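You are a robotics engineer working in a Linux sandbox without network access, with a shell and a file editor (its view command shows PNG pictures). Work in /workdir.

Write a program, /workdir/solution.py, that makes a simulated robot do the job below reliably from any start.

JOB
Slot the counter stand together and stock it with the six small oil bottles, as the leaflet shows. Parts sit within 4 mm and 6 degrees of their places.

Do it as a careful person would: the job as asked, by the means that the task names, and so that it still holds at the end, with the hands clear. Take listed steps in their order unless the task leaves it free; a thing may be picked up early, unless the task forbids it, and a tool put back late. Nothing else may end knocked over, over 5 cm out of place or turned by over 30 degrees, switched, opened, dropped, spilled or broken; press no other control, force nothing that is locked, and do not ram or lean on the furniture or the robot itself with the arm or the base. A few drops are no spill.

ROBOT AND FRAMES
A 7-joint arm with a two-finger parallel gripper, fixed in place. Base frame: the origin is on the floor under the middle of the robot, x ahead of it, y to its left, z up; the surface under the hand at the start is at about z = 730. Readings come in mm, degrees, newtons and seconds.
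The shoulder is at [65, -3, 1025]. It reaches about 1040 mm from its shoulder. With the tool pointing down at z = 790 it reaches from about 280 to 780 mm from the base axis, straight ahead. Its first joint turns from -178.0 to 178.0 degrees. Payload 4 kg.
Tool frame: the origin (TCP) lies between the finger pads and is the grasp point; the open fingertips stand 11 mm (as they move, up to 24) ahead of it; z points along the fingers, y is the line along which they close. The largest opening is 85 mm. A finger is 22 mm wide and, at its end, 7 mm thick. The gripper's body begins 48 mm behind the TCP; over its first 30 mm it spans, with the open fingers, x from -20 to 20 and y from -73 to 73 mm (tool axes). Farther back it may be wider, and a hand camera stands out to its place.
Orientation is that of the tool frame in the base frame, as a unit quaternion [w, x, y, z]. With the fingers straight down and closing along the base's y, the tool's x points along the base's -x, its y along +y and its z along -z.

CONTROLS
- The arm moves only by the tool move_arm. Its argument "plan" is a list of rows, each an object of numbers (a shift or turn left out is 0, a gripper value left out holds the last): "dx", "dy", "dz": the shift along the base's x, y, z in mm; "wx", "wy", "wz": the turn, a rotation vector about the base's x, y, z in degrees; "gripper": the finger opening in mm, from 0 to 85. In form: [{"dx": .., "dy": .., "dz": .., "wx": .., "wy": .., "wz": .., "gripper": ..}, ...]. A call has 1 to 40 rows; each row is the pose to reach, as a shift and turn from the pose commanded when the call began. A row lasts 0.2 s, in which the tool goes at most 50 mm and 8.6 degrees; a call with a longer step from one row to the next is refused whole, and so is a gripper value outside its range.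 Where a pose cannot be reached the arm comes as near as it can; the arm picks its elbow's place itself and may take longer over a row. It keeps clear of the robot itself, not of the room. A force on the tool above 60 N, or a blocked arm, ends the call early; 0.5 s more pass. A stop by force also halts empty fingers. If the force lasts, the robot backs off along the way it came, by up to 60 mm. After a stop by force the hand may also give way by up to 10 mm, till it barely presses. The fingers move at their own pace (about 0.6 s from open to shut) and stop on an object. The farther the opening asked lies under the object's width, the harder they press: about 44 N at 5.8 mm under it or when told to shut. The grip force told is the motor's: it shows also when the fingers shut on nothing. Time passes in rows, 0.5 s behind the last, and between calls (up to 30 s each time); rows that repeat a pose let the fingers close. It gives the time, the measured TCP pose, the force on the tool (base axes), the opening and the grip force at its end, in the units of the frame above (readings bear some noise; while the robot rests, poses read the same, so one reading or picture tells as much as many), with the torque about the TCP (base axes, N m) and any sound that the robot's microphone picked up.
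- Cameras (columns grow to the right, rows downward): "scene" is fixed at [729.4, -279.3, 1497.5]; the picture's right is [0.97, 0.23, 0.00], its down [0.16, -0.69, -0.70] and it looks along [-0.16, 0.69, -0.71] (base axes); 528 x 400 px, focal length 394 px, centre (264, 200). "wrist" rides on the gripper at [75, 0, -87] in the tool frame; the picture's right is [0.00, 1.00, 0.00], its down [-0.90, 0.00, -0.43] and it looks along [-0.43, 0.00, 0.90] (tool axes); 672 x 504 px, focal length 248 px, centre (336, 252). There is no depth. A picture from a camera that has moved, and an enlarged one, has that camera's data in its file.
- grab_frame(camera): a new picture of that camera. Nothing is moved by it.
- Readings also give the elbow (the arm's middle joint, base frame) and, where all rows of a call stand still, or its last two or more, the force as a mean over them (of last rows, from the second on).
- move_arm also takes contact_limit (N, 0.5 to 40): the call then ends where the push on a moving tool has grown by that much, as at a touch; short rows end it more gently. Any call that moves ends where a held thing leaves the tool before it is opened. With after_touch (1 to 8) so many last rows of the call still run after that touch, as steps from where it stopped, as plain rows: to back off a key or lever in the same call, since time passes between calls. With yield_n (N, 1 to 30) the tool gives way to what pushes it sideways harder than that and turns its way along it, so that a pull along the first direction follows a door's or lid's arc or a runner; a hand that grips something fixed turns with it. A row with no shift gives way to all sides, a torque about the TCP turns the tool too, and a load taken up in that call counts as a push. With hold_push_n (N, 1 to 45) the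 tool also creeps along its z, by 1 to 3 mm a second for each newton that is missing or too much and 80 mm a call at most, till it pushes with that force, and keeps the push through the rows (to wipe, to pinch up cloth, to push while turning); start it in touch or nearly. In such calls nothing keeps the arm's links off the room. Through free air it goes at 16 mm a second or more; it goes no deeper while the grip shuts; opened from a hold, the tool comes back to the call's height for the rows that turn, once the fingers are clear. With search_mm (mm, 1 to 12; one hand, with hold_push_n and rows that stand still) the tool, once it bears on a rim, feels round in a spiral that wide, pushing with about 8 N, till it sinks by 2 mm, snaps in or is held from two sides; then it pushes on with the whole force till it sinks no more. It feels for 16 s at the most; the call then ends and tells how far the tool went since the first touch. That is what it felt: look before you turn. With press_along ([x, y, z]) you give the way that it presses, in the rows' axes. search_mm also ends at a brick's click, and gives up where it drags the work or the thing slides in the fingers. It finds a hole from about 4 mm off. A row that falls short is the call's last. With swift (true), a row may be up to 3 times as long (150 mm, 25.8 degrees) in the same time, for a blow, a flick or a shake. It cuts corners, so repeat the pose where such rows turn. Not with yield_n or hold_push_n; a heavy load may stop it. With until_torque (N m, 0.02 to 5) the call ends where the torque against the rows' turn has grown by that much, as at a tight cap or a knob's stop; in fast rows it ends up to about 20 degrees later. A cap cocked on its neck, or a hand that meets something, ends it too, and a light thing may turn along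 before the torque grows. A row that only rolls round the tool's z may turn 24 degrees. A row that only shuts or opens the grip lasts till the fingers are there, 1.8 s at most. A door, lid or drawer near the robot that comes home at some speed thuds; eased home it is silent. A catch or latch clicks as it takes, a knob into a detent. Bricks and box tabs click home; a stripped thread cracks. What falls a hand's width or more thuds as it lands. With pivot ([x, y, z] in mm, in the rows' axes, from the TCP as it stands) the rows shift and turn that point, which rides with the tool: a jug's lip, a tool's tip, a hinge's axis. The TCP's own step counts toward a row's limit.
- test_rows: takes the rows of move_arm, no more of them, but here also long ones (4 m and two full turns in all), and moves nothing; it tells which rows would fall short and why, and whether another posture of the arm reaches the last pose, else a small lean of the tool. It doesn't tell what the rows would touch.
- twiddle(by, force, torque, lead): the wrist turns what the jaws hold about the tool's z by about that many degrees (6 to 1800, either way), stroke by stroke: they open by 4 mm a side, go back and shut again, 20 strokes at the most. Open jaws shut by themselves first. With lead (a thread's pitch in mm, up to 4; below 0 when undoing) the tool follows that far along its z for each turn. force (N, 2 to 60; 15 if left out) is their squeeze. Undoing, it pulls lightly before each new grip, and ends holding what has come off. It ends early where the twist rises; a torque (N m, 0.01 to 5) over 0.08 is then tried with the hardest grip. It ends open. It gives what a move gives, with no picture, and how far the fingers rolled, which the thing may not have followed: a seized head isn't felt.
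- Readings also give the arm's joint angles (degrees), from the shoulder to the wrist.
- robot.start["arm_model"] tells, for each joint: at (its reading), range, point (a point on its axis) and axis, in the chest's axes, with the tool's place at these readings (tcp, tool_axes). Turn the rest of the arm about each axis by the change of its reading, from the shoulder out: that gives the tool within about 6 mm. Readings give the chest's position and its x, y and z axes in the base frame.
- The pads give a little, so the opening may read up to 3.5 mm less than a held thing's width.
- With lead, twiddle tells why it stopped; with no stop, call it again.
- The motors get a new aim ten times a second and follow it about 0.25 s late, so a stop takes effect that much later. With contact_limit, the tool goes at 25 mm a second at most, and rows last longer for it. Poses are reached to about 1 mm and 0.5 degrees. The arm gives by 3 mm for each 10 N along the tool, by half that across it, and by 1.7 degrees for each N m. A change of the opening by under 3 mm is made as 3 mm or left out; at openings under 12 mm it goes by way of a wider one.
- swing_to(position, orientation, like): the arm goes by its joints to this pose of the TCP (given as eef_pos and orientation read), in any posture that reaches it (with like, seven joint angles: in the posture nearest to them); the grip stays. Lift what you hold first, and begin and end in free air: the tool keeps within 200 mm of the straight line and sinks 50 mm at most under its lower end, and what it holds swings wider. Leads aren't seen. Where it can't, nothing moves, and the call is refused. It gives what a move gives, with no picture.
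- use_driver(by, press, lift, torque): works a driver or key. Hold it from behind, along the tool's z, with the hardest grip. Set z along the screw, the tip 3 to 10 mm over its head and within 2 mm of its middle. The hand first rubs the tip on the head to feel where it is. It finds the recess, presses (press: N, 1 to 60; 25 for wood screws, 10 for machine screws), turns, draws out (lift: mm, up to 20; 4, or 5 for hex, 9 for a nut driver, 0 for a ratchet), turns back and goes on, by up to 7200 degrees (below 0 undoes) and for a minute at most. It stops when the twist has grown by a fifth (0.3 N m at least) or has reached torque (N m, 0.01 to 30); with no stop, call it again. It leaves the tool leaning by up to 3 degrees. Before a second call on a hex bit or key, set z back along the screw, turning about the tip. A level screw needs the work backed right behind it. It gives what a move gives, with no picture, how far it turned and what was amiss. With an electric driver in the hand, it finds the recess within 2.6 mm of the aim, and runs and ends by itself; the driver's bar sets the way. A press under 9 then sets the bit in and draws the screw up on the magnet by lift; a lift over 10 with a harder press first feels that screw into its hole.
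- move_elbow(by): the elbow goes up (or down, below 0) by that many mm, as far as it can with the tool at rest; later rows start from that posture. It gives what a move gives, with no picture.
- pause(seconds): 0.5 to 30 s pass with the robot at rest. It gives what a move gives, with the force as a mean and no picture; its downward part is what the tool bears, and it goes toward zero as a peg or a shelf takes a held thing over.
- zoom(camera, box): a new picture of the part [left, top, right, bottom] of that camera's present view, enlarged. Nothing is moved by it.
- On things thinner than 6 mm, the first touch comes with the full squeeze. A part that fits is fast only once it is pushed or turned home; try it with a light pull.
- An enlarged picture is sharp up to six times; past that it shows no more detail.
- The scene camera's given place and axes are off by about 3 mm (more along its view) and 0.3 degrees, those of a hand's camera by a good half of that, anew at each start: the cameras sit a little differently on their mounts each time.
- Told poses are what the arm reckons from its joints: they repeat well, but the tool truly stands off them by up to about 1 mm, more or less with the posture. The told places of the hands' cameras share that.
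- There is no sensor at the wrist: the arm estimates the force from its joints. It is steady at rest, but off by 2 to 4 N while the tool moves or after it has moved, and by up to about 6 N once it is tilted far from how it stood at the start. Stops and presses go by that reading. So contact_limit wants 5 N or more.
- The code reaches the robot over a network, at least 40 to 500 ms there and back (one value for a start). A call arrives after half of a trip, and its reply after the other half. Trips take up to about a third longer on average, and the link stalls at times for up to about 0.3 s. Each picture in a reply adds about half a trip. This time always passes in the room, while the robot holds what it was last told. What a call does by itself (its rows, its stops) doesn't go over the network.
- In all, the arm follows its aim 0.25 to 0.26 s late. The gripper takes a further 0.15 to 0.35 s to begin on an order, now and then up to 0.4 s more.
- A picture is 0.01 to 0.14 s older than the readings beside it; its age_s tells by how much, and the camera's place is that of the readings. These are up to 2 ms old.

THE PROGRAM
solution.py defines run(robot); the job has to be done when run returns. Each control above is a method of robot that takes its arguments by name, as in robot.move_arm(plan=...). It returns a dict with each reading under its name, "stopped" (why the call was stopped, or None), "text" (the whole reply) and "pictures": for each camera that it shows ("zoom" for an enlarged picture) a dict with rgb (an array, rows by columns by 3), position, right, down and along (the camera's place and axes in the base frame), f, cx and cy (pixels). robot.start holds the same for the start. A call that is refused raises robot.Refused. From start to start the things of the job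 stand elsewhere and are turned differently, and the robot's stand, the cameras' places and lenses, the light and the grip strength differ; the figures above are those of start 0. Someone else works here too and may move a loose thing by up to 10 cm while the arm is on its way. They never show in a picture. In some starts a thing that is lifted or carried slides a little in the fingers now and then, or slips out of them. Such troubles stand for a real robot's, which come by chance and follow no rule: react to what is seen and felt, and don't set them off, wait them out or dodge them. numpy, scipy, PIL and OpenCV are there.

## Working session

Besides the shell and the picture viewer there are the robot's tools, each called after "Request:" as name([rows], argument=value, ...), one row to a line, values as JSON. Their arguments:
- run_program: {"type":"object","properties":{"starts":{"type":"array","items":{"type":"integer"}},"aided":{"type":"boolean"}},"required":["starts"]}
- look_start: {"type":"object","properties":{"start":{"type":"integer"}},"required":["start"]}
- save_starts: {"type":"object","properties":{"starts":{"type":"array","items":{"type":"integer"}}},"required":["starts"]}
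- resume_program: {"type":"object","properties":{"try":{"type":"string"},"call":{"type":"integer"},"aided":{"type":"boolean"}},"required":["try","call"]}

Start 0 reads:
time: 0.0
eef_pos: [254.2, 383.4, 1026.8]
orientation: [0.0, 0.0, 1.0, 0.0]
force: [0.0, 0.0, 0.0]
torque: [0.0, 0.0, 0.0]
gripper_width: 85.2
grasp_force: 0.1
joint angles: [61.6, 17.8, -1.9, 88.7, 0.6, 73.5, 116.5]
elbow: [126.0, 110.0, 1425.1]
chest position: [0.0, 0.1, 1024.7]
chest axes: [[1.0, 0.0, 0.0], [0.0, 1.0, 0.0], [0.0, 0.0, 1.0]]
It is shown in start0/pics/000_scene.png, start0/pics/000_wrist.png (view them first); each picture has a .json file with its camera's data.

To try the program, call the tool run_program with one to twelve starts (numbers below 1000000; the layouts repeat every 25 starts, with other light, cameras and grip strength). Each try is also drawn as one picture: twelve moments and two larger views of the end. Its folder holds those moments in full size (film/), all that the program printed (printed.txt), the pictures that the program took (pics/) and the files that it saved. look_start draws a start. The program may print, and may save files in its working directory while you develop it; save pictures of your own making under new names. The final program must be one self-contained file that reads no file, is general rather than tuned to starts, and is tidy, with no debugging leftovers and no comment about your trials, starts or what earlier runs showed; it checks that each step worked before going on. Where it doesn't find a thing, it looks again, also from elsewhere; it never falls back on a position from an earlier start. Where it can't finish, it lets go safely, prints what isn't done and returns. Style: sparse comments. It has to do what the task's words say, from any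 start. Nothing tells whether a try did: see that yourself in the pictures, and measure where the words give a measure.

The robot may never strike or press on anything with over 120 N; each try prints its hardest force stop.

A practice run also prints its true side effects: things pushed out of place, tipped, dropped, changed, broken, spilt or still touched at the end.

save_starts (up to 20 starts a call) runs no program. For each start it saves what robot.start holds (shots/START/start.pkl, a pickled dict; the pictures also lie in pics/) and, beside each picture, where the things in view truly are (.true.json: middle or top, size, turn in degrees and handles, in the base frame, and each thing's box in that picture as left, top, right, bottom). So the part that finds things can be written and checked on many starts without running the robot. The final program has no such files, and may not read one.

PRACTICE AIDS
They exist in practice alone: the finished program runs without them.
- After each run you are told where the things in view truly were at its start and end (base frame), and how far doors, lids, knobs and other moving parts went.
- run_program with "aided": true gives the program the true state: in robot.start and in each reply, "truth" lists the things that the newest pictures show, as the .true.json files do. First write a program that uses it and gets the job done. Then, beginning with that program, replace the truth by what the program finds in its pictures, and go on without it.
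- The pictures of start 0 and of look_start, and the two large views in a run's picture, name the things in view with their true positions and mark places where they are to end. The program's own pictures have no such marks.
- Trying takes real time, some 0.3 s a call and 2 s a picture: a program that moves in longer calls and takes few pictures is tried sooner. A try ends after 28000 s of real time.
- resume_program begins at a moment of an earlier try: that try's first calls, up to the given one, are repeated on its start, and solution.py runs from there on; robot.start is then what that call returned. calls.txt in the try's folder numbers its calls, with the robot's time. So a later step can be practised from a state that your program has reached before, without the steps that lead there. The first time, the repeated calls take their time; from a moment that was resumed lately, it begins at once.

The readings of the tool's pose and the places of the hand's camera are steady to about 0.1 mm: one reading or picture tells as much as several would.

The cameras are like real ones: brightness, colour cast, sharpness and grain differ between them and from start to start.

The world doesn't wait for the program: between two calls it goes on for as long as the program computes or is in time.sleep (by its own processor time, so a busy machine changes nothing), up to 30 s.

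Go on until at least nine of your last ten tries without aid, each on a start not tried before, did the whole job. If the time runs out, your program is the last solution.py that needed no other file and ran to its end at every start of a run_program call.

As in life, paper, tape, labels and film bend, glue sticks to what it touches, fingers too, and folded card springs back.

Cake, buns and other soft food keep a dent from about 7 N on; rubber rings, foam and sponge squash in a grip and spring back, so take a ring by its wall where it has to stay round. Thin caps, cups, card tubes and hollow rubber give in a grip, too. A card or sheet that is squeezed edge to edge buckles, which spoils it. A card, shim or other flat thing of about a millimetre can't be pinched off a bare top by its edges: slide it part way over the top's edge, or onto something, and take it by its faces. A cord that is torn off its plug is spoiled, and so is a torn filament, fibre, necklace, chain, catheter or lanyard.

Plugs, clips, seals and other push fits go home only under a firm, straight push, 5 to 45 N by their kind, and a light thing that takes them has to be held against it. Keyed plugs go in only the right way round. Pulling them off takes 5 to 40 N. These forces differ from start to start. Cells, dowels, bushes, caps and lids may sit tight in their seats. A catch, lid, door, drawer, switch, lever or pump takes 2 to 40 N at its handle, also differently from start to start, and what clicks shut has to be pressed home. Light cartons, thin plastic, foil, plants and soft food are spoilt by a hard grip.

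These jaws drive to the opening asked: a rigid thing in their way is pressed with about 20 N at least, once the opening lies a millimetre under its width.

```bash
cd /workdir; ls -laR . | head -50; cat start0/pics/*.json; nproc; free -g; python3 -V
```

```text
.:
total 16
drwxr-xr-x  4 agent agent 4096 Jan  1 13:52 .
drwxr-xr-x 22 root  root  4096 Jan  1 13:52 ..
drwxr-xr-x  2 agent agent 4096 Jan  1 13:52 pics
drwxr-xr-x  3 agent agent 4096 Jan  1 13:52 start0

./pics:
total 8
drwxr-xr-x 2 agent agent 4096 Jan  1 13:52 .
drwxr-xr-x 4 agent agent 4096 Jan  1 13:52 ..

./start0:
total 12
drwxr-xr-x 3 agent agent 4096 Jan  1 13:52 .
drwxr-xr-x 4 agent agent 4096 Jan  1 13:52 ..
drwxr-xr-x 2 agent agent 4096 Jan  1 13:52 pics

./start0/pics:
total 896
drwxr-xr-x 2 agent agent   4096 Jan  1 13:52 .
drwxr-xr-x 3 agent agent   4096 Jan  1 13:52 ..
-rw-r--r-- 1 agent agent    194 Jan  1  1970 000_scene.json
-rw-r--r-- 1 agent agent 377120 Jan  1  1970 000_scene.png
-rw-r--r-- 1 agent agent    192 Jan  1  1970 000_wrist.json
-rw-r--r-- 1 agent agent 517739 Jan  1  1970 000_wrist.png
{"position": [729.4, -279.3, 1497.5], "right": [0.974, 0.2264, 0.0], "down": [0.1609, -0.692, -0.7038], "along": [-0.1594, 0.6855, -0.7104], "f": 393.7, "cx": 264.0, "cy": 200.0, "age_s": 0.031}{"position": [180.1, 382.9, 1113.8], "right": [-0.001, 1.0, 0.0001], "down": [0.9027, 0.0008, 0.4303], "along": [0.4303, 0.0005, -0.9027], "f": 247.9, "cx": 336.0, "cy": 252.0, "age_s": 0.034}2
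               total        used        free      shared  buff/cache   available
Mem:               3           0           3           0           0           3
Swap:              0           0           0
Python 3.13.15
```

View /workdir/start0/pics/000_scene.png

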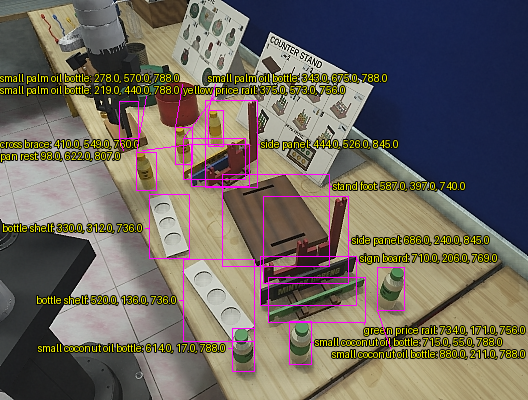

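View /workdir/start0/pics/000_wrist.png

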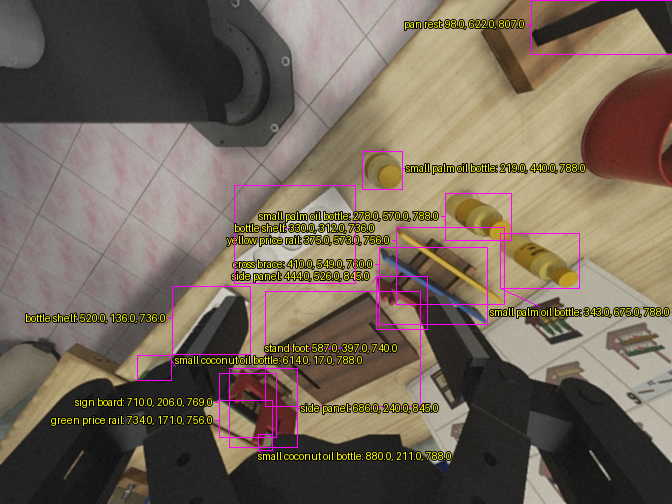

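Request:
save_starts(starts=[0,1,2,3,4,5,6,7,8,9,10,11])

```text
shots/0: start.pkl, pics/000_scene.true.json, pics/000_wrist.true.json
shots/1: start.pkl, pics/000_scene.true.json, pics/000_wrist.true.json
shots/2: start.pkl, pics/000_scene.true.json, pics/000_wrist.true.json
shots/3: start.pkl, pics/000_scene.true.json, pics/000_wrist.true.json
shots/4: start.pkl, pics/000_scene.true.json, pics/000_wrist.true.json
shots/5: start.pkl, pics/000_scene.true.json, pics/000_wrist.true.json
shots/6: start.pkl, pics/000_scene.true.json, pics/000_wrist.true.json
shots/7: start.pkl, pics/000_scene.true.json, pics/000_wrist.true.json
shots/8: start.pkl, pics/000_scene.true.json, pics/000_wrist.true.json
shots/9: start.pkl, pics/000_scene.true.json, pics/000_wrist.true.json
shots/10: start.pkl, pics/000_scene.true.json, pics/000_wrist.true.json
shots/11: start.pkl, pics/000_scene.true.json, pics/000_wrist.true.json
```

```bash
cd /workdir; cat > solution.py <<'E'
def run(robot):
    print({k:v for k,v in robot.start.items() if k!='pictures'})
    for box in ([250,20,390,200],[255,35,325,115],[305,50,380,130],[250,90,325,170],[290,110,365,190],[170,90,280,200],[250,190,380,330],[210,165,340,275],[140,180,270,350]):
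        r=robot.zoom(camera='scene',box=box)
        print(r['text'])
E
```

```text
(no output)
```

Request:
run_program(starts=[0], aided=true)

```text
start 0: the program ran to its end; ended at 2 s after 9 calls; force stops 0; side effects: none; picture: runs/002_start0/film.png
truly, at the start (base frame, mm): stand foot middle [587.0, 397.0, 740.0], turned -54.0 degrees; side panel middle [444.0, 526.0, 845.0], turned -34.0 degrees; side panel middle [686.0, 240.0, 845.0], turned -55.0 degrees; cross brace middle [410.0, 549.0, 760.0], turned 56.0 degrees; yellow price rail middle [375.0, 573.0, 756.0], turned 56.0 degrees; green price rail middle [734.0, 171.0, 756.0], turned 35.0 degrees; sign board middle [710.0, 206.0, 769.0], turned 35.0 degrees; bottle shelf middle [330.0, 312.0, 736.0], turned -54.0 degrees; small palm oil bottle middle [219.0, 440.0, 788.0], turned 34.0 degrees; small palm oil bottle middle [343.0, 675.0, 788.0], turned 120.0 degrees; small palm oil bottle middle [278.0, 570.0, 788.0], turned 38.0 degrees; bottle shelf middle [520.0, 136.0, 736.0], turned -40.0 degrees; small coconut oil bottle middle [715.0, 55.0, 788.0], turned -65.0 degrees; small coconut oil bottle middle [880.0, 211.0, 788.0], turned 133.0 degrees; small coconut oil bottle middle [614.0, 17.0, 788.0], turned -113.0 degrees; pan rest middle [98.0, 622.0, 807.0], turned -135.0 degrees
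truly, at the end (base frame, mm): stand foot middle [587.0, 397.0, 740.0], turned -54.0 degrees; side panel middle [444.0, 526.0, 845.0], turned -34.0 degrees; side panel middle [686.0, 240.0, 845.0], turned -55.0 degrees; cross brace middle [410.0, 549.0, 760.0], turned 56.0 degrees; yellow price rail middle [375.0, 573.0, 756.0], turned 56.0 degrees; green price rail middle [734.0, 171.0, 756.0], turned 35.0 degrees; sign board middle [710.0, 206.0, 769.0], turned 35.0 degrees; bottle shelf middle [330.0, 312.0, 736.0], turned -54.0 degrees; small palm oil bottle middle [219.0, 440.0, 788.0], turned 34.0 degrees; small palm oil bottle middle [343.0, 675.0, 788.0], turned 120.0 degrees; small palm oil bottle middle [278.0, 570.0, 788.0], turned 38.0 degrees; bottle shelf middle [520.0, 136.0, 736.0], turned -40.0 degrees; small coconut oil bottle middle [715.0, 55.0, 788.0], turned -65.0 degrees; small coconut oil bottle middle [880.0, 211.0, 788.0], turned 133.0 degrees; small coconut oil bottle middle [614.0, 17.0, 788.0], turned -113.0 degrees; pan rest middle [98.0, 622.0, 807.0], turned -135.0 degrees
742.0, 797.0]}, {'name': 'bottle shelf', 'centre': [330.0, 312.0, 736.0], 'size': [210.0, 54.0, 12.0], 'yaw': -54.0, 'tilt': 0, 'foot_top_z': [730.0, 742.0]}, {'name': 'small palm oil bottle', 'centre': [219.0, 440.0, 788.0], 'size': [38.0, 38.0, 116.0], 'yaw': 34.0, 'tilt': 0, 'foot_top_z': [730.0, 846.0]}, {'name': 'small palm oil bottle', 'centre': [343.0, 675.0, 788.0], 'size': [38.0, 38.0, 116.0], 'yaw': 120.0, 'tilt': 0, 'foot_top_z': [730.0, 846.0]}, {'name': 'small palm oil bottle', 'centre': [278.0, 570.0, 788.0], 'size': [38.0, 38.0, 116.0], 'yaw': 38.0, 'tilt': 0, 'foot_top_z': [730.0, 846.0]}, {'name': 'bottle shelf', 'centre': [520.0, 136.0, 736.0], 'size':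 [210.0, 54.0, 12.0], 'yaw': -40.0, 'tilt': 0, 'foot_top_z': [730.0, 742.0]}, {'name': 'small coconut oil bottle', 'centre': [715.0, 55.0, 788.0], 'size': [38.0, 38.0, 116.0], 'yaw': -65.0, 'tilt': 0, 'foot_top_z': [730.0, 846.0]}, {'name': 'small coconut oil bottle', 'centre': [880.0, 211.0, 788.0], 'size': [38.0, 38.0, 116.0], 'yaw': 133.0, 'tilt': 0, 'foot_top_z': [730.0, 846.0]}, {'name': 'small coconut oil bottle', 'centre': [614.0, 17.0, 788.0], 'size': [38.0, 38.0, 116.0], 'yaw': -113.0, 'tilt': 0, 'foot_top_z': [730.0, 846.0]}, {'name': 'pan rest', 'centre': [98.0, 622.0, 807.0], 'size': [58.0, 5.0, 143.0], 'yaw': -135.0, 'tilt': 2, 'foot_top_z': [735.0, 879.0]}], 'arm_model': {'at': [61.57, 17.79, -1.91, 88.7, 0.64, 73.49, 116.47], 'range': [[-175.0, 175.0], [-126.0, 126.0], [-175.0, 175.0], [2.0, 145.0], [-175.0, 175.0], [-117.0, 117.0], [-175.0, 175.0]], 'point': [[60.0, 0.0, -128.4], [64.7, -2.6, 0.0], [100.9, 50.9, 200.3], [125.9, 110.3, 400.7], [209.1, 292.1, 341.6], [254.2, 383.2, 311.6], [254.2, 383.3, 144.1]], 'axis': [[0.0, 0.0, 1.0], [-0.8794, 0.4761, 0.0], [-0.1455, -0.2687, -0.9522], [-0.894, 0.4479, 0.0102], [-0.427, -0.8586, 0.2837], [-0.8955, 0.4451, -0.0006], [-0.0007, -0.0002, 1.0]], 'slides': [False, False, False, False, False, False, False], 'tcp': [254.3, 383.3, 2.1], 'tool_axes': [[-1.0, -0.0008, -0.0007], [-0.0008, 1.0, 0.0002], [0.0007, 0.0002, -1.0]]}}
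2.22 times; it has an f, cx and cy of its own
5.00 times; it has an f, cx and cy of its own
5.00 times; it has an f, cx and cy of its own
5.00 times; it has an f, cx and cy of its own
5.00 times; it has an f, cx and cy of its own
3.64 times; it has an f, cx and cy of its own
2.86 times; it has an f, cx and cy of its own
3.64 times; it has an f, cx and cy of its own
2.35 times; it has an f, cx and cy of its own
```

```bash
cd /workdir; ls -R runs | head -60; cat runs/002_start0/printed.txt | head -c 6000; cat shots/0/pics/000_scene.true.json
```

```text
runs:
002_start0

runs/002_start0:
calls.txt
film
film.png
pics
printed.txt
solution.py

runs/002_start0/film:
00_0s.png
01_0s.png
02_0s.png
03_0s.png
04_0s.png
05_0s.png
06_2s.png
07_2s.png
08_2s.png
09_2s.png
10_2s.png
11_2s.png

runs/002_start0/pics:
000_scene.json
000_scene.png
000_wrist.json
000_wrist.png
001_zoom.json
001_zoom.png
002_zoom.json
002_zoom.png
003_zoom.json
003_zoom.png
004_zoom.json
004_zoom.png
005_zoom.json
005_zoom.png
006_zoom.json
006_zoom.png
007_zoom.json
007_zoom.png
008_zoom.json
008_zoom.png
009_zoom.json
009_zoom.png
{'stopped': None, 'text': 'time: 0.0\neef_pos: [254.2, 383.4, 1026.8]\norientation: [0.0, 0.0, 1.0, 0.0]\nforce: [0.0, 0.0, 0.0]\ntorque: [0.0, 0.0, 0.0]\ngripper_width: 85.2\ngrasp_force: 0.1\njoint angles: [61.6, 17.8, -1.9, 88.7, 0.6, 73.5, 116.5]\nelbow: [126.0, 110.0, 1425.1]\nchest position: [0.0, 0.1, 1024.7]\nchest axes: [[1.0, 0.0, 0.0], [0.0, 1.0, 0.0], [0.0, 0.0, 1.0]]', 'time': 0.0, 'eef_pos': [254.2, 383.4, 1026.8], 'orientation': [0.0, 0.0, 1.0, 0.0], 'force': [0.0, 0.0, 0.0], 'torque': [0.0, 0.0, 0.0], 'gripper_width': 85.2, 'grasp_force': 0.1, 'joint angles': [61.6, 17.8, -1.9, 88.7, 0.6, 73.5, 116.5], 'elbow': [126.0, 110.0, 1425.1], 'chest position': [0.0, 0.1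, 1024.7], 'chest axes': [[1.0, 0.0, 0.0], [0.0, 1.0, 0.0], [0.0, 0.0, 1.0]], 'truth': [{'name': 'stand foot', 'centre': [587.0, 397.0, 740.0], 'size': [250.0, 190.0, 20.0], 'yaw': -54.0, 'tilt': 0, 'foot_top_z': [730.0, 750.0]}, {'name': 'side panel', 'centre': [444.0, 526.0, 845.0], 'size': [9.0, 178.0, 207.0], 'yaw': -34.0, 'tilt': 0, 'foot_top_z': [742.0, 949.0]}, {'name': 'side panel', 'centre': [686.0, 240.0, 845.0], 'size': [9.0, 178.0, 207.0], 'yaw': -55.0, 'tilt': 0, 'foot_top_z': [742.0, 949.0]}, {'name': 'cross brace', 'centre': [410.0, 549.0, 760.0], 'size': [226.0, 6.0, 36.0], 'yaw': 56.0, 'tilt': 0, 'foot_top_z': [742.0, 778.0]}, {'name': 'yellow price rail', 'centre': [375.0, 573.0, 756.0], 'size': [226.0, 6.0, 28.0], 'yaw': 56.0, 'tilt': 0, 'foot_top_z': [742.0, 770.0]}, {'name': 'green price rail', 'centre': [734.0, 171.0, 756.0], 'size': [226.0, 6.0, 28.0], 'yaw': 35.0, 'tilt': 0, 'foot_top_z': [742.0, 770.0]}, {'name': 'sign board', 'centre': [710.0, 206.0, 769.0], 'size': [226.0, 6.0, 55.0], 'yaw': 35.0, 'tilt': 0, 'foot_top_z': [742.0, 797.0]}, {'name': 'bottle shelf', 'centre': [330.0, 312.0, 736.0], 'size': [210.0, 54.0, 12.0], 'yaw': -54.0, 'tilt': 0, 'foot_top_z': [730.0, 742.0]}, {'name': 'small palm oil bottle', 'centre': [219.0, 440.0, 788.0], 'size': [38.0, 38.0, 116.0], 'yaw': 34.0, 'tilt': 0, 'foot_top_z': [730.0, 846.0]}, {'name': 'small palm oil bottle', 'centre': [343.0, 675.0, 788.0], 'size': [38.0, 38.0, 116.0], 'yaw': 120.0, 'tilt': 0, 'foot_top_z': [730.0, 846.0]}, {'name': 'small palm oil bottle', 'centre': [278.0, 570.0, 788.0], 'size': [38.0, 38.0, 116.0], 'yaw': 38.0, 'tilt': 0, 'foot_top_z': [730.0, 846.0]}, {'name': 'bottle shelf', 'centre': [520.0, 136.0, 736.0], 'size': [210.0, 54.0, 12.0], 'yaw': -40.0, 'tilt': 0, 'foot_top_z':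 [730.0, 742.0]}, {'name': 'small coconut oil bottle', 'centre': [715.0, 55.0, 788.0], 'size': [38.0, 38.0, 116.0], 'yaw': -65.0, 'tilt': 0, 'foot_top_z': [730.0, 846.0]}, {'name': 'small coconut oil bottle', 'centre': [880.0, 211.0, 788.0], 'size': [38.0, 38.0, 116.0], 'yaw': 133.0, 'tilt': 0, 'foot_top_z': [730.0, 846.0]}, {'name': 'small coconut oil bottle', 'centre': [614.0, 17.0, 788.0], 'size': [38.0, 38.0, 116.0], 'yaw': -113.0, 'tilt': 0, 'foot_top_z': [730.0, 846.0]}, {'name': 'pan rest', 'centre': [98.0, 622.0, 807.0], 'size': [58.0, 5.0, 143.0], 'yaw': -135.0, 'tilt': 2, 'foot_top_z': [735.0, 879.0]}], 'arm_model': {'at': [61.57, 17.79, -1.91, 88.7, 0.64, 73.49, 116.47], 'range': [[-175.0, 175.0], [-126.0, 126.0], [-175.0, 175.0], [2.0, 145.0], [-175.0, 175.0], [-117.0, 117.0], [-175.0, 175.0]], 'point': [[60.0, 0.0, -128.4], [64.7, -2.6, 0.0], [100.9, 50.9, 200.3], [125.9, 110.3, 400.7], [209.1, 292.1, 341.6], [254.2, 383.2, 311.6], [254.2, 383.3, 144.1]], 'axis': [[0.0, 0.0, 1.0], [-0.8794, 0.4761, 0.0], [-0.1455, -0.2687, -0.9522], [-0.894, 0.4479, 0.0102], [-0.427, -0.8586, 0.2837], [-0.8955, 0.4451, -0.0006], [-0.0007, -0.0002, 1.0]], 'slides': [False, False, False, False, False, False, False], 'tcp': [254.3, 383.3, 2.1], 'tool_axes': [[-1.0, -0.0008, -0.0007], [-0.0008, 1.0, 0.0002], [0.0007, 0.0002, -1.0]]}}
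2.22 times; it has an f, cx and cy of its own
5.00 times; it has an f, cx and cy of its own
5.00 times; it has an f, cx and cy of its own
5.00 times; it has an f, cx and cy of its own
5.00 times; it has an f, cx and cy of its own
3.64 times; it has an f, cx and cy of its own
2.86 times; it has an f, cx and cy of its own
3.64 times; it has an f, cx and cy of its own
2.35 times; it has an f, cx and cy of its own
{"time_s": 0.0, "things": [{"name": "stand foot", "centre": [587.0, 397.0, 740.0], "size": [250.0, 190.0, 20.0], "yaw": -54.0, "tilt": 0, "foot_top_z": [730.0, 750.0], "box": [222, 174, 329, 266]}, {"name": "side panel", "centre": [444.0, 526.0, 845.0], "size": [9.0, 178.0, 207.0], "yaw": -34.0, "tilt": 0, "foot_top_z": [742.0, 949.0], "box": [205, 100, 257, 187]}, {"name": "side panel", "centre": [686.0, 240.0, 845.0], "size": [9.0, 178.0, 207.0], "yaw": -55.0, "tilt": 0, "foot_top_z": [742.0, 949.0], "box": [263, 196, 348, 283]}, {"name": "cross brace", "centre": [410.0, 549.0, 760.0], "size": [226.0, 6.0, 36.0], "yaw": 56.0, "tilt": 0, "foot_top_z": [742.0, 778.0], "box": [191, 144, 249, 186]}, {"name": "yellow price rail", "centre": [375.0, 573.0, 756.0], "size": [226.0, 6.0, 28.0], "yaw": 56.0, "tilt": 0, "foot_top_z": [742.0, 770.0], "box": [183, 138, 245, 179]}, {"name": "green price rail", "centre": [734.0, 171.0, 756.0], "size": [226.0, 6.0, 28.0], "yaw": 35.0, "tilt": 0, "foot_top_z": [742.0, 770.0], "box": [268, 277, 365, 322]}, {"name": "sign board", "centre": [710.0, 206.0, 769.0], "size": [226.0, 6.0, 55.0], "yaw": 35.0, "tilt": 0, "foot_top_z": [742.0, 797.0], "box": [260, 256, 356, 305]}, {"name": "bottle shelf", "centre": [330.0, 312.0, 736.0], "size": [210.0, 54.0, 12.0], "yaw": -54.0, "tilt": 0, "foot_top_z": [730.0, 742.0], "box": [149, 194, 189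, 258]}, {"name": "small palm oil bottle", "centre": [219.0, 440.0, 788.0], "size": [38.0, 38.0, 116.0], "yaw": 34.0, "tilt": 0, "foot_top_z": [730.0, 846.0], "box": [136, 152, 156, 190]}, {"name": "small palm oil bottle", "centre": [343.0, 675.0, 788.0], "size": [38.0, 38.0, 116.0], "yaw": 120.0, "tilt": 0, "foot_top_z": [730.0, 846.0], "box": [208, 110, 223, 146]}, {"name": "small palm oil bottle", "centre": [278.0, 570.0, 788.0], "size": [38.0, 38.0, 116.0], "yaw": 38.0, "tilt": 0, "foot_top_z": [730.0, 846.0], "box": [175, 127, 192, 164]}, {"name": "bottle shelf", "centre": [520.0, 136.0, 736.0], "size": [210.0, 54.0, 12.0], "yaw": -40.0, "tilt": 0, "foot_top_z": [730.0, 742.0], "box": [183, 259, 254, 341]}, {"name": "small coconut oil bottle", "centre": [715.0, 55.0, 788.0], "size": [38.0, 38.0, 116.0], "yaw": -65.0, "tilt": 0, "foot_top_z": [730.0, 846.0], "box": [289, 321, 311, 364]}, {"name": "small coconut oil bottle", "centre": [880.0, 211.0, 788.0], "size": [38.0, 38.0, 116.0], "yaw": 133.0, "tilt": 0, "foot_top_z": [730.0, 846.0], "box": [377, 267, 404, 310]}, {"name": "small coconut oil bottle", "centre": [614.0, 17.0, 788.0], "size": [38.0, 38.0, 116.0], "yaw": -113.0, "tilt": 0, "foot_top_z": [730.0, 846.0], "box": [232, 328, 254, 371]}, {"name": "pan rest", "centre": [98.0, 622.0, 807.0], "size": [58.0, 5.0, 143.0], "yaw": -135.0, "tilt": 2, "foot_top_z": [735.0, 879.0], "box": [119, 101, 138, 138]}]}
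```

View /workdir/runs/002_start0/film.png

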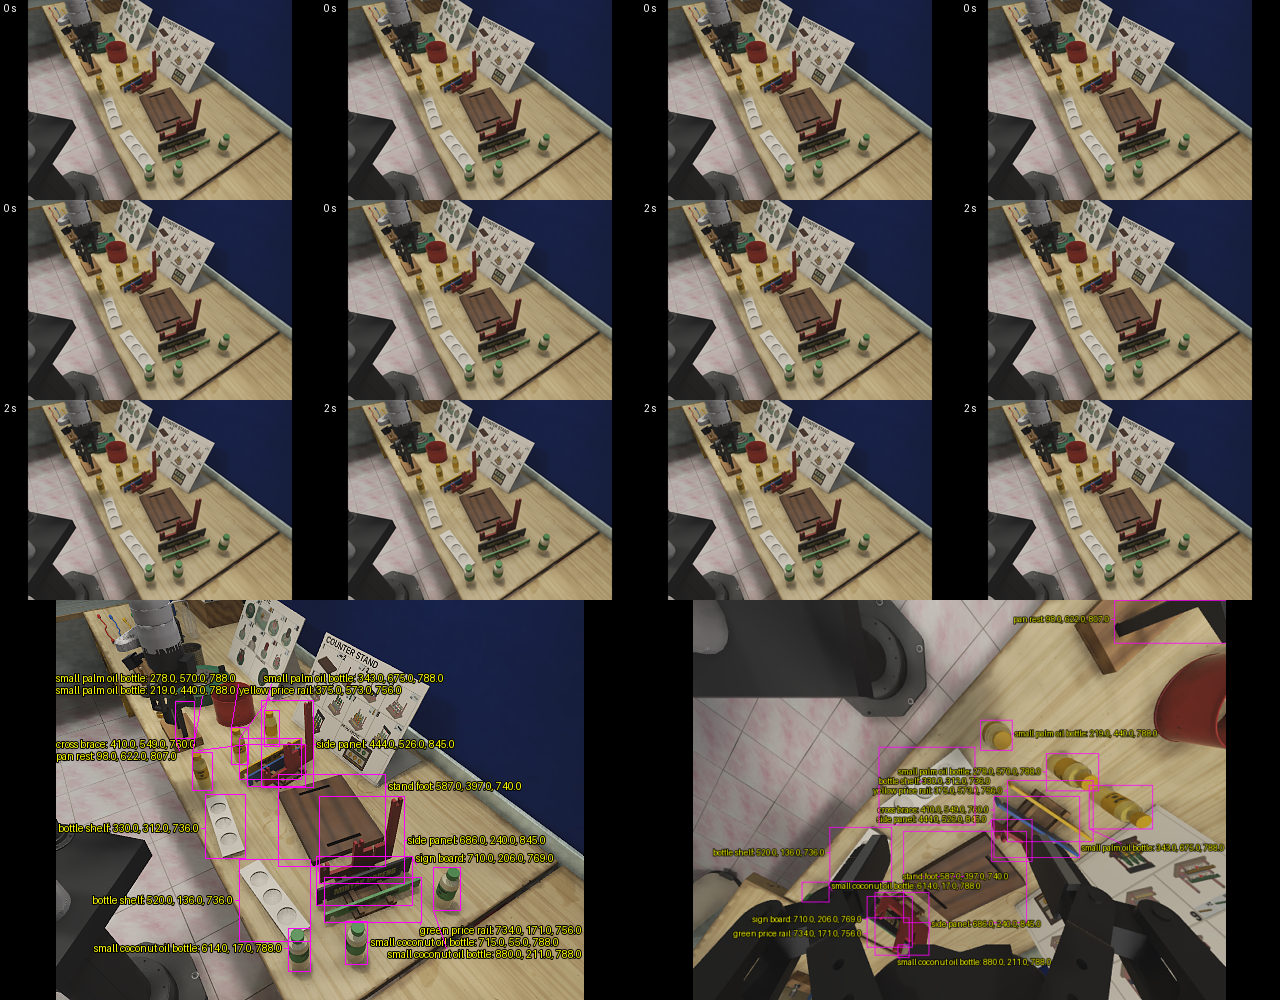

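View /workdir/runs/002_start0/pics/001_zoom.png

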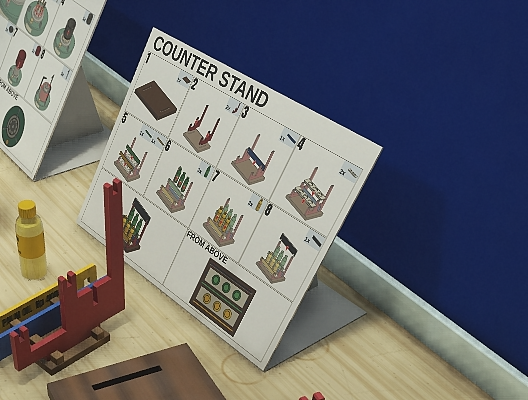

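```bash
cd /workdir; python3 -c "
from PIL import Image
import glob
fs=sorted(glob.glob('runs/002_start0/pics/00[2-9]_zoom.png'))
ims=[Image.open(f) for f in fs]
print([i.size for i in ims])
W=Image.new('RGB',(1600,800))
for k,i in enumerate(ims): W.paste(i,((k%4)*400,(k//4)*400))
W.save('/tmp/m.png')
fs=[f'shots/{k}/pics/000_scene.png' for k in range(12)]
W=Image.new('RGB',(528*3,1600))
for k,f in enumerate(fs):
    i=Image.open(f);print(i.size); W.paste(i,((k%3)*528,(k//3)*400))
W.save('/tmp/m2.png')
"
```

```text
[(528, 400), (528, 400), (528, 400), (528, 400), (528, 400), (528, 400), (528, 400), (528, 400)]
(528, 400)
(528, 400)
(528, 400)
(528, 400)
(528, 400)
(528, 400)
(528, 400)
(528, 400)
(528, 400)
(528, 400)
(528, 400)
(528, 400)
```

View /tmp/m.png

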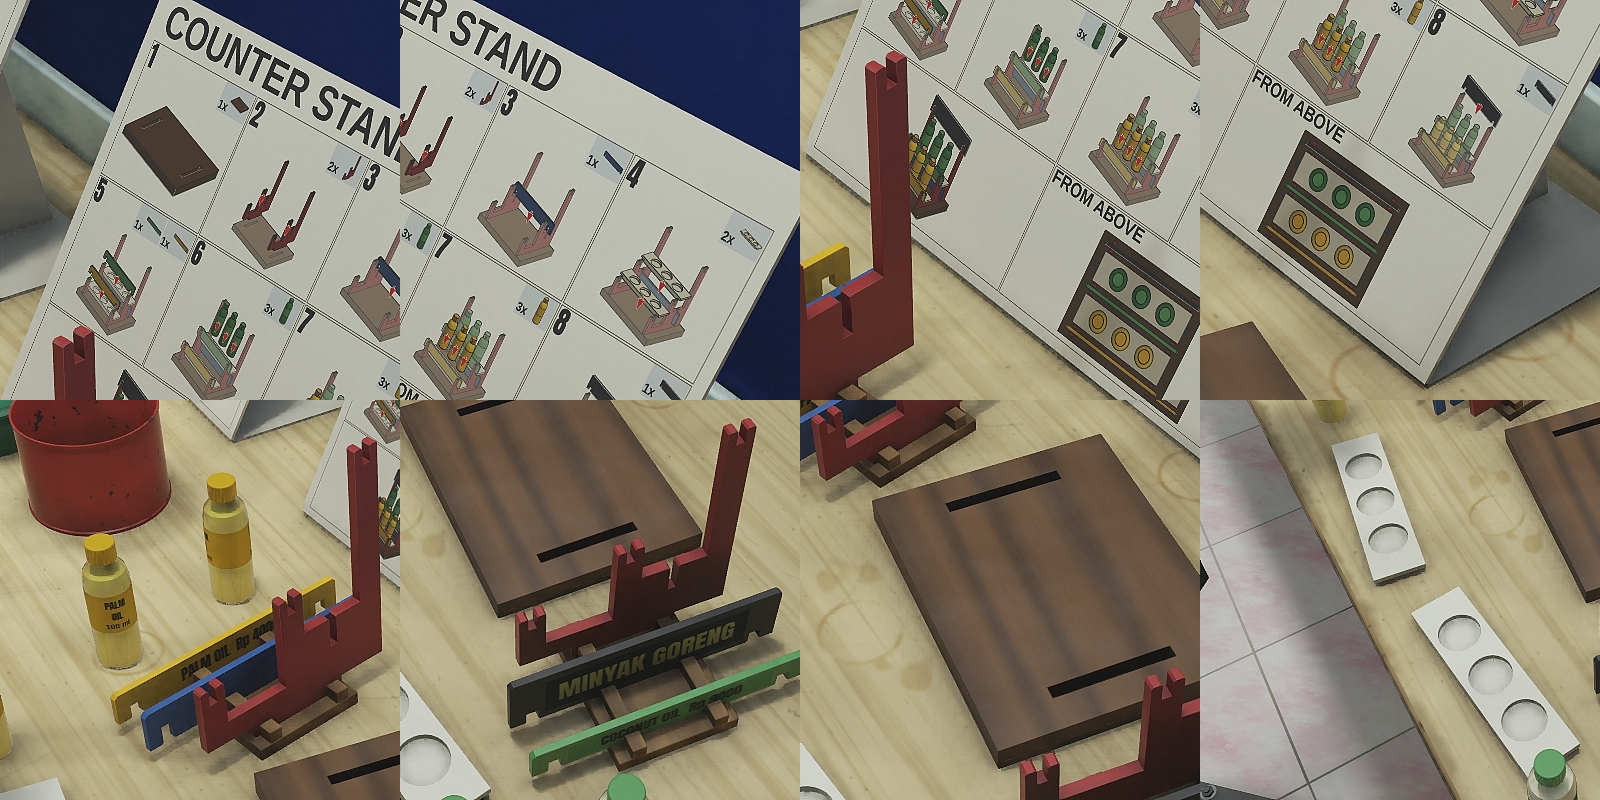

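View /tmp/m2.png

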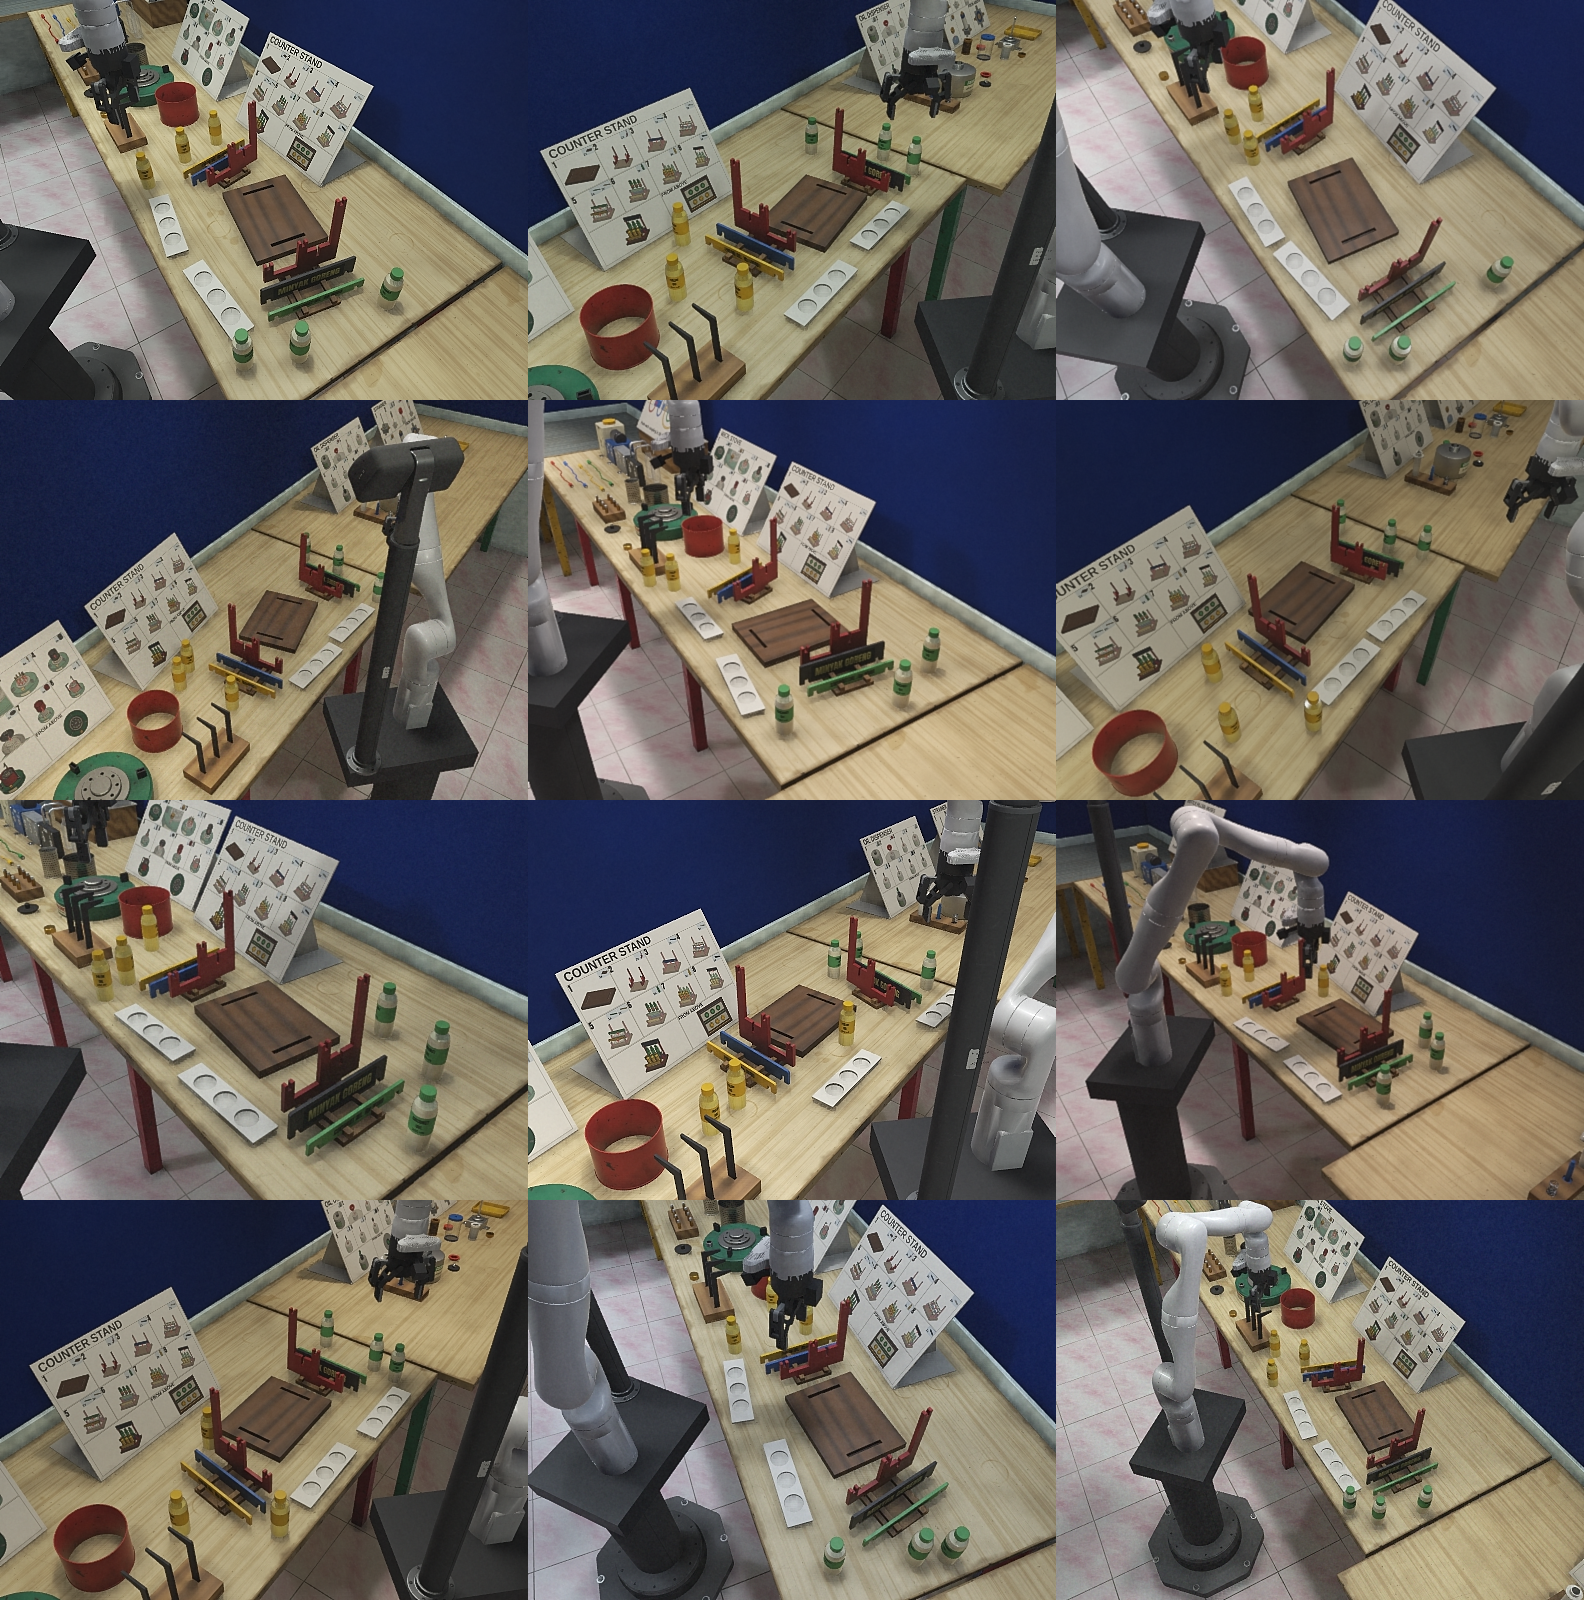

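```bash
cd /workdir; cat > tab.py <<'E'
import json,pickle,numpy as np,sys
for k in map(int,sys.argv[1:]):
    s=pickle.load(open(f'shots/{k}/start.pkl','rb'))
    T=json.load(open(f'shots/{k}/pics/000_scene.true.json'))['things']
    print('---',k,s['eef_pos'],s['orientation'],s['joint angles'],s['chest position'], np.round(s['pictures']['scene']['position']), round(s['pictures']['scene']['f']), round(s['pictures']['wrist']['f']))
    print('; '.join(f"{t['name'].replace('small ','').replace(' oil bottle','').replace(' price','')} {int(t['centre'][0])},{int(t['centre'][1])},{int(t['centre'][2])} {int(t['yaw'])}" for t in T))
E
python3 tab.py 0 1 2 3 4 5 6 7 8 9 10 11; python3 -c "
import pickle
s=pickle.load(open('/workdir/shots/0/start.pkl','rb'));print(s.keys(), s['pictures']['wrist'].keys())"; pip list 2>/dev/null | head -40; which gcc g++
```

```text
--- 0 [254.2, 383.4, 1026.8] [0.0, 0.0, 1.0, 0.0] [61.6, 17.8, -1.9, 88.7, 0.6, 73.5, 116.5] [0.0, 0.1, 1024.7] [ 729. -279. 1498.] 394 248
stand foot 587,397,740 -54; side panel 444,526,845 -34; side panel 686,240,845 -55; cross brace 410,549,760 56; yellow rail 375,573,756 56; green rail 734,171,756 35; sign board 710,206,769 35; bottle shelf 330,312,736 -54; palm 219,440,788 34; palm 343,675,788 120; palm 278,570,788 38; bottle shelf 520,136,736 -40; coconut 715,55,788 -65; coconut 880,211,788 133; coconut 614,17,788 -113; pan rest 98,622,807 -135
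--- 1 [415.9, 196.9, 1060.2] [0.001, 0.0, 1.0, 0.0] [3.2, 16.7, -34.5, 87.3, 9.5, 78.9, 141.7] [0.0, -0.1, 1024.9] [-615.  587. 1616.] 550 248
stand foot 508,387,740 -37; side panel 395,527,845 -41; side panel 611,246,845 -45; cross brace 364,554,760 49; yellow rail 332,582,756 49; green rail 670,187,756 45; sign board 641,216,769 45; bottle shelf 219,414,736 -44; palm 249,728,788 -92; palm 204,584,788 -141; palm 429,725,788 40; bottle shelf 432,228,736 -45; coconut 667,77,788 178; coconut 752,141,788 -125; coconut 811,351,788 85; board holder 641,216,742 -45
--- 2 [192.0, 417.7, 1039.1] [0.0, 0.0, 1.0, 0.0] [72.4, 18.4, 0.2, 85.5, -0.1, 76.1, 107.8] [-0.1, -0.0, 1024.9] [ 540. -246. 1665.] 428 248
stand foot 499,319,740 -55; side panel 376,518,845 -39; side panel 637,141,845 -47; cross brace 343,545,760 51; yellow rail 311,571,756 51; green rail 694,79,756 43; sign board 666,110,769 43; bottle shelf 288,273,736 -48; palm 214,586,788 -122; palm 171,491,788 156; palm 242,429,788 -142; bottle shelf 458,118,736 -39; coconut 664,-16,788 -39; coconut 573,-33,788 -1; coconut 864,186,788 -93; pan rest 63,586,807 -135
--- 3 [529.1, -123.8, 995.3] [0.0, 0.0, 1.0, 0.0] [11.4, 29.9, 42.9, 82.9, -20.6, 75.2, -147.1] [0.1, -0.1, 1024.9] [-823.  562. 1937.] 550 248
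stand foot 515,273,740 149; side panel 321,386,845 -40; side panel 640,104,845 -49; cross brace 288,413,760 50; yellow rail 256,440,756 50; green rail 695,41,756 41; sign board 667,73,769 41; bottle shelf 294,204,736 -50; palm 187,476,788 -163; palm 286,616,788 9; palm 353,587,788 115; bottle shelf 462,39,736 -49; coconut 753,6,788 -83; coconut 567,-84,788 -9; coconut 856,105,788 160; board holder 667,73,742 -49
--- 4 [351.8, 296.8, 1059.5] [0.0, 0.0, 1.0, 0.0] [42.8, 15.0, -3.3, 86.5, 0.9, 78.5, 133.9] [-0.1, 0.0, 1024.7] [ 865. -888. 1579.] 550 248
stand foot 599,266,740 -137; side panel 462,429,845 -27; side panel 731,159,845 -52; cross brace 425,449,760 63; yellow rail 388,468,756 63; green rail 783,93,756 38; sign board 757,126,769 38; bottle shelf 340,274,736 -46; palm 212,414,788 -150; palm 130,422,788 -30; palm 337,614,788 58; bottle shelf 529,38,736 -55; coconut 664,-75,788 4; coconut 955,192,788 159; coconut 896,58,788 172; board holder 425,449,742 -27
--- 5 [516.8, -150.3, 1029.1] [0.0, 0.0, 1.0, 0.0] [7.8, 27.7, 42.5, 79.4, -18.6, 80.0, -145.4] [0.0, 0.2, 1024.6] [-233.  462. 1593.] 428 248
stand foot 615,373,740 -43; side panel 441,448,845 -49; side panel 697,199,845 -39; cross brace 413,479,760 41; yellow rail 386,511,756 41; green rail 762,146,756 51; sign board 730,173,769 51; bottle shelf 360,300,736 -49; palm 237,576,788 -49; palm 235,401,788 129; palm 395,614,788 178; bottle shelf 516,127,736 -52; coconut 751,-21,788 122; coconut 930,207,788 -120; coconut 798,74,788 -154
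--- 6 [161.2, 430.6, 1057.9] [0.001, 0.001, 1.0, -0.001] [73.3, 18.7, -4.8, 81.7, 1.6, 79.7, 101.7] [0.0, -0.0, 1024.9] [ 600. -564. 1402.] 550 248
stand foot 502,337,740 -50; side panel 352,458,845 -40; side panel 621,145,845 -44; cross brace 320,486,760 50; yellow rail 288,513,756 50; green rail 682,86,756 46; sign board 652,115,769 46; bottle shelf 283,289,736 -40; palm 179,640,788 96; palm 142,406,788 -166; palm 169,476,788 -80; bottle shelf 459,111,736 -42; coconut 821,229,788 119; coconut 741,346,788 96; coconut 775,59,788 158; pan rest 63,586,807 -135
--- 7 [460.0, -9.3, 1052.9] [0.002, 0.0, 1.0, 0.0] [125.7, -44.9, 79.9, 92.1, 44.4, 95.5, 135.6] [0.1, -0.0, 1024.7] [-618.  481. 1540.] 550 248
stand foot 558,303,740 -44; side panel 414,405,845 -51; side panel 637,101,845 -61; cross brace 387,438,760 39; yellow rail 360,470,756 39; green rail 677,28,756 29; sign board 657,65,769 29; bottle shelf 312,231,736 -44; palm 262,481,788 52; palm 195,536,788 -48; palm 449,206,788 -116; bottle shelf 560,-86,736 -48; coconut 780,171,788 132; coconut 678,-79,788 131; coconut 829,95,788 -54; board holder 657,65,742 -61
--- 8 [489.2, 180.8, 973.9] [0.001, -0.001, 1.0, 0.001] [-1.5, 29.7, -37.8, 87.4, 19.0, 69.3, 140.7] [-0.1, 0.1, 1024.9] [  722. -1186.  1713.] 550 248
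stand foot 581,236,740 -42; side panel 368,350,845 -40; side panel 653,72,845 -48; cross brace 336,377,760 50; yellow rail 304,404,756 50; green rail 709,10,756 42; sign board 681,41,769 42; bottle shelf 331,161,736 -37; palm 156,388,788 10; palm 487,430,788 109; palm 207,499,788 101; bottle shelf 520,-23,736 -46; coconut 718,-82,788 -137; coconut 859,84,788 -33; coconut 828,182,788 -121; board holder 681,41,742 -48
--- 9 [498.0, 89.7, 1044.8] [0.0, 0.0, 1.0, 0.0] [-26.2, 32.2, -64.3, 81.5, 28.9, 84.1, 142.6] [0.1, 0.1, 1024.7] [-570.  560. 1680.] 550 248
stand foot 464,381,740 -43; side panel 274,487,845 -53; side panel 577,254,845 -47; cross brace 248,521,760 37; yellow rail 223,554,756 37; green rail 635,193,756 43; sign board 606,224,769 43; bottle shelf 253,301,736 -44; palm 392,552,788 50; palm 150,631,788 36; palm 119,429,788 164; bottle shelf 439,98,736 -44; coconut 771,174,788 164; coconut 632,66,788 -40; coconut 574,26,788 -107; board holder 606,224,742 -47
--- 10 [371.1, 272.5, 1015.5] [0.002, -0.001, 1.0, 0.001] [33.4, 16.5, -10.1, 93.1, 3.1, 70.6, 136.0] [-0.0, 0.0, 1024.7] [ 645. -323. 1596.] 442 248
stand foot 489,307,740 -40; side panel 361,421,845 -43; side panel 619,173,845 -32; cross brace 330,450,760 47; yellow rail 299,478,756 47; green rail 690,128,756 58; sign board 655,150,769 58; bottle shelf 210,293,736 -54; palm 154,620,788 11; palm 131,422,788 44; palm 279,573,788 -174; bottle shelf 432,105,736 -50; coconut 588,-24,788 -36; coconut 727,56,788 117; coconut 784,84,788 -50; board holder 330,450,742 -43
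--- 11 [172.8, 426.3, 1008.4] [0.001, 0.0, 1.0, 0.0] [73.2, 20.0, -2.5, 89.0, 1.0, 70.9, 104.1] [-0.2, -0.1, 1024.7] [ 752. -902. 2162.] 550 248
stand foot 613,274,740 -50; side panel 449,367,845 -62; side panel 696,107,845 -48; cross brace 429,405,760 28; yellow rail 410,442,756 28; green rail 753,45,756 42; sign board 724,76,769 42; bottle shelf 364,209,736 -54; palm 307,446,788 138; palm 189,463,788 -67; palm 229,321,788 -29; bottle shelf 536,38,736 -44; coconut 698,-102,788 -102; coconut 610,-93,788 58; coconut 817,-30,788 -133; pan rest 134,516,807 -135
dict_keys(['stopped', 'text', 'time', 'eef_pos', 'orientation', 'force', 'torque', 'gripper_width', 'grasp_force', 'joint angles', 'elbow', 'chest position', 'chest axes', 'pictures', 'arm_model']) dict_keys(['position', 'right', 'down', 'along', 'f', 'cx', 'cy', 'age_s', 'rgb'])which: no gcc in (/usr/local/sbin:/usr/local/bin:/usr/sbin:/usr/bin:/sbin:/bin)
which: no g++ in (/usr/local/sbin:/usr/local/bin:/usr/sbin:/usr/bin:/sbin:/bin)
```

```bash
mkdir -p /workdir/dev; cd /workdir; cat > dev/base.py <<'E'
import numpy as np
from scipy.spatial.transform import Rotation as Rot

CAM_P = np.array([75., 0, -87])

def quat_R(q):
    return Rot.from_quat([q[1], q[2], q[3], q[0]]).as_matrix()

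def Rz(a):
    return Rot.from_euler('z', a, degrees=True).as_matrix()

def down(heading, pitch=0.):
    """Tool pointing down; the camera sits on the side opposite to the heading and looks toward it."""
    return Rz(heading) @ Rot.from_euler('y', -pitch, degrees=True).as_matrix() @ np.diag([-1., 1, -1])

class Arm:
    def __init__(s, robot):
        s.r = robot
        s.take(robot.start)
    def take(s, rep):
        s.rep = rep
        s.p = np.array(rep['eef_pos'], float)
        s.R = quat_R(rep['orientation'])
        return rep
    def move(s, p, R=None, grip=None, step=45., **kw):
        p = np.array(p, float)
        R = s.R if R is None else R
        d = p - s.p
        w = Rot.from_matrix(R @ s.R.T).as_rotvec(degrees=True)
        n = max(1, int(np.ceil(max(np.linalg.norm(d) / step, np.linalg.norm(w) / 8.))))
        rows = []
        for i in range(1, n + 1):
            t = i / n
            row = dict(zip(('dx', 'dy', 'dz', 'wx', 'wy', 'wz'), map(float, np.r_[d * t, w * t])))
            if grip is not None: row['gripper'] = grip
            rows.append(row)
        return s.take(s.r.move_arm(plan=rows, **kw))
    def cam_at(s, c, heading, elev):
        R = down(heading, 90 - elev - 25.5)
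        return s.move(np.array(c) - R @ CAM_P, R)
E
cat dev/base.py > solution.py; cat >> solution.py <<'E'
def run(robot):
    a=Arm(robot)
    r=a.move([300,300,1100],down(45)); print(r['text'], r['pictures'].keys())
    r=a.cam_at([560,400,1080],45,35); print(r['text'])
    r=robot.grab_frame(camera='wrist'); print(r['text'])
    r=robot.zoom(camera='wrist',box=[168,80,504,332]); print(r['text'])
    for y in (90,170,250):
        for x in (200,290,380):
            r=robot.zoom(camera='wrist',box=[x,y,x+120,y+90])
E
```

```text
(no output)
```

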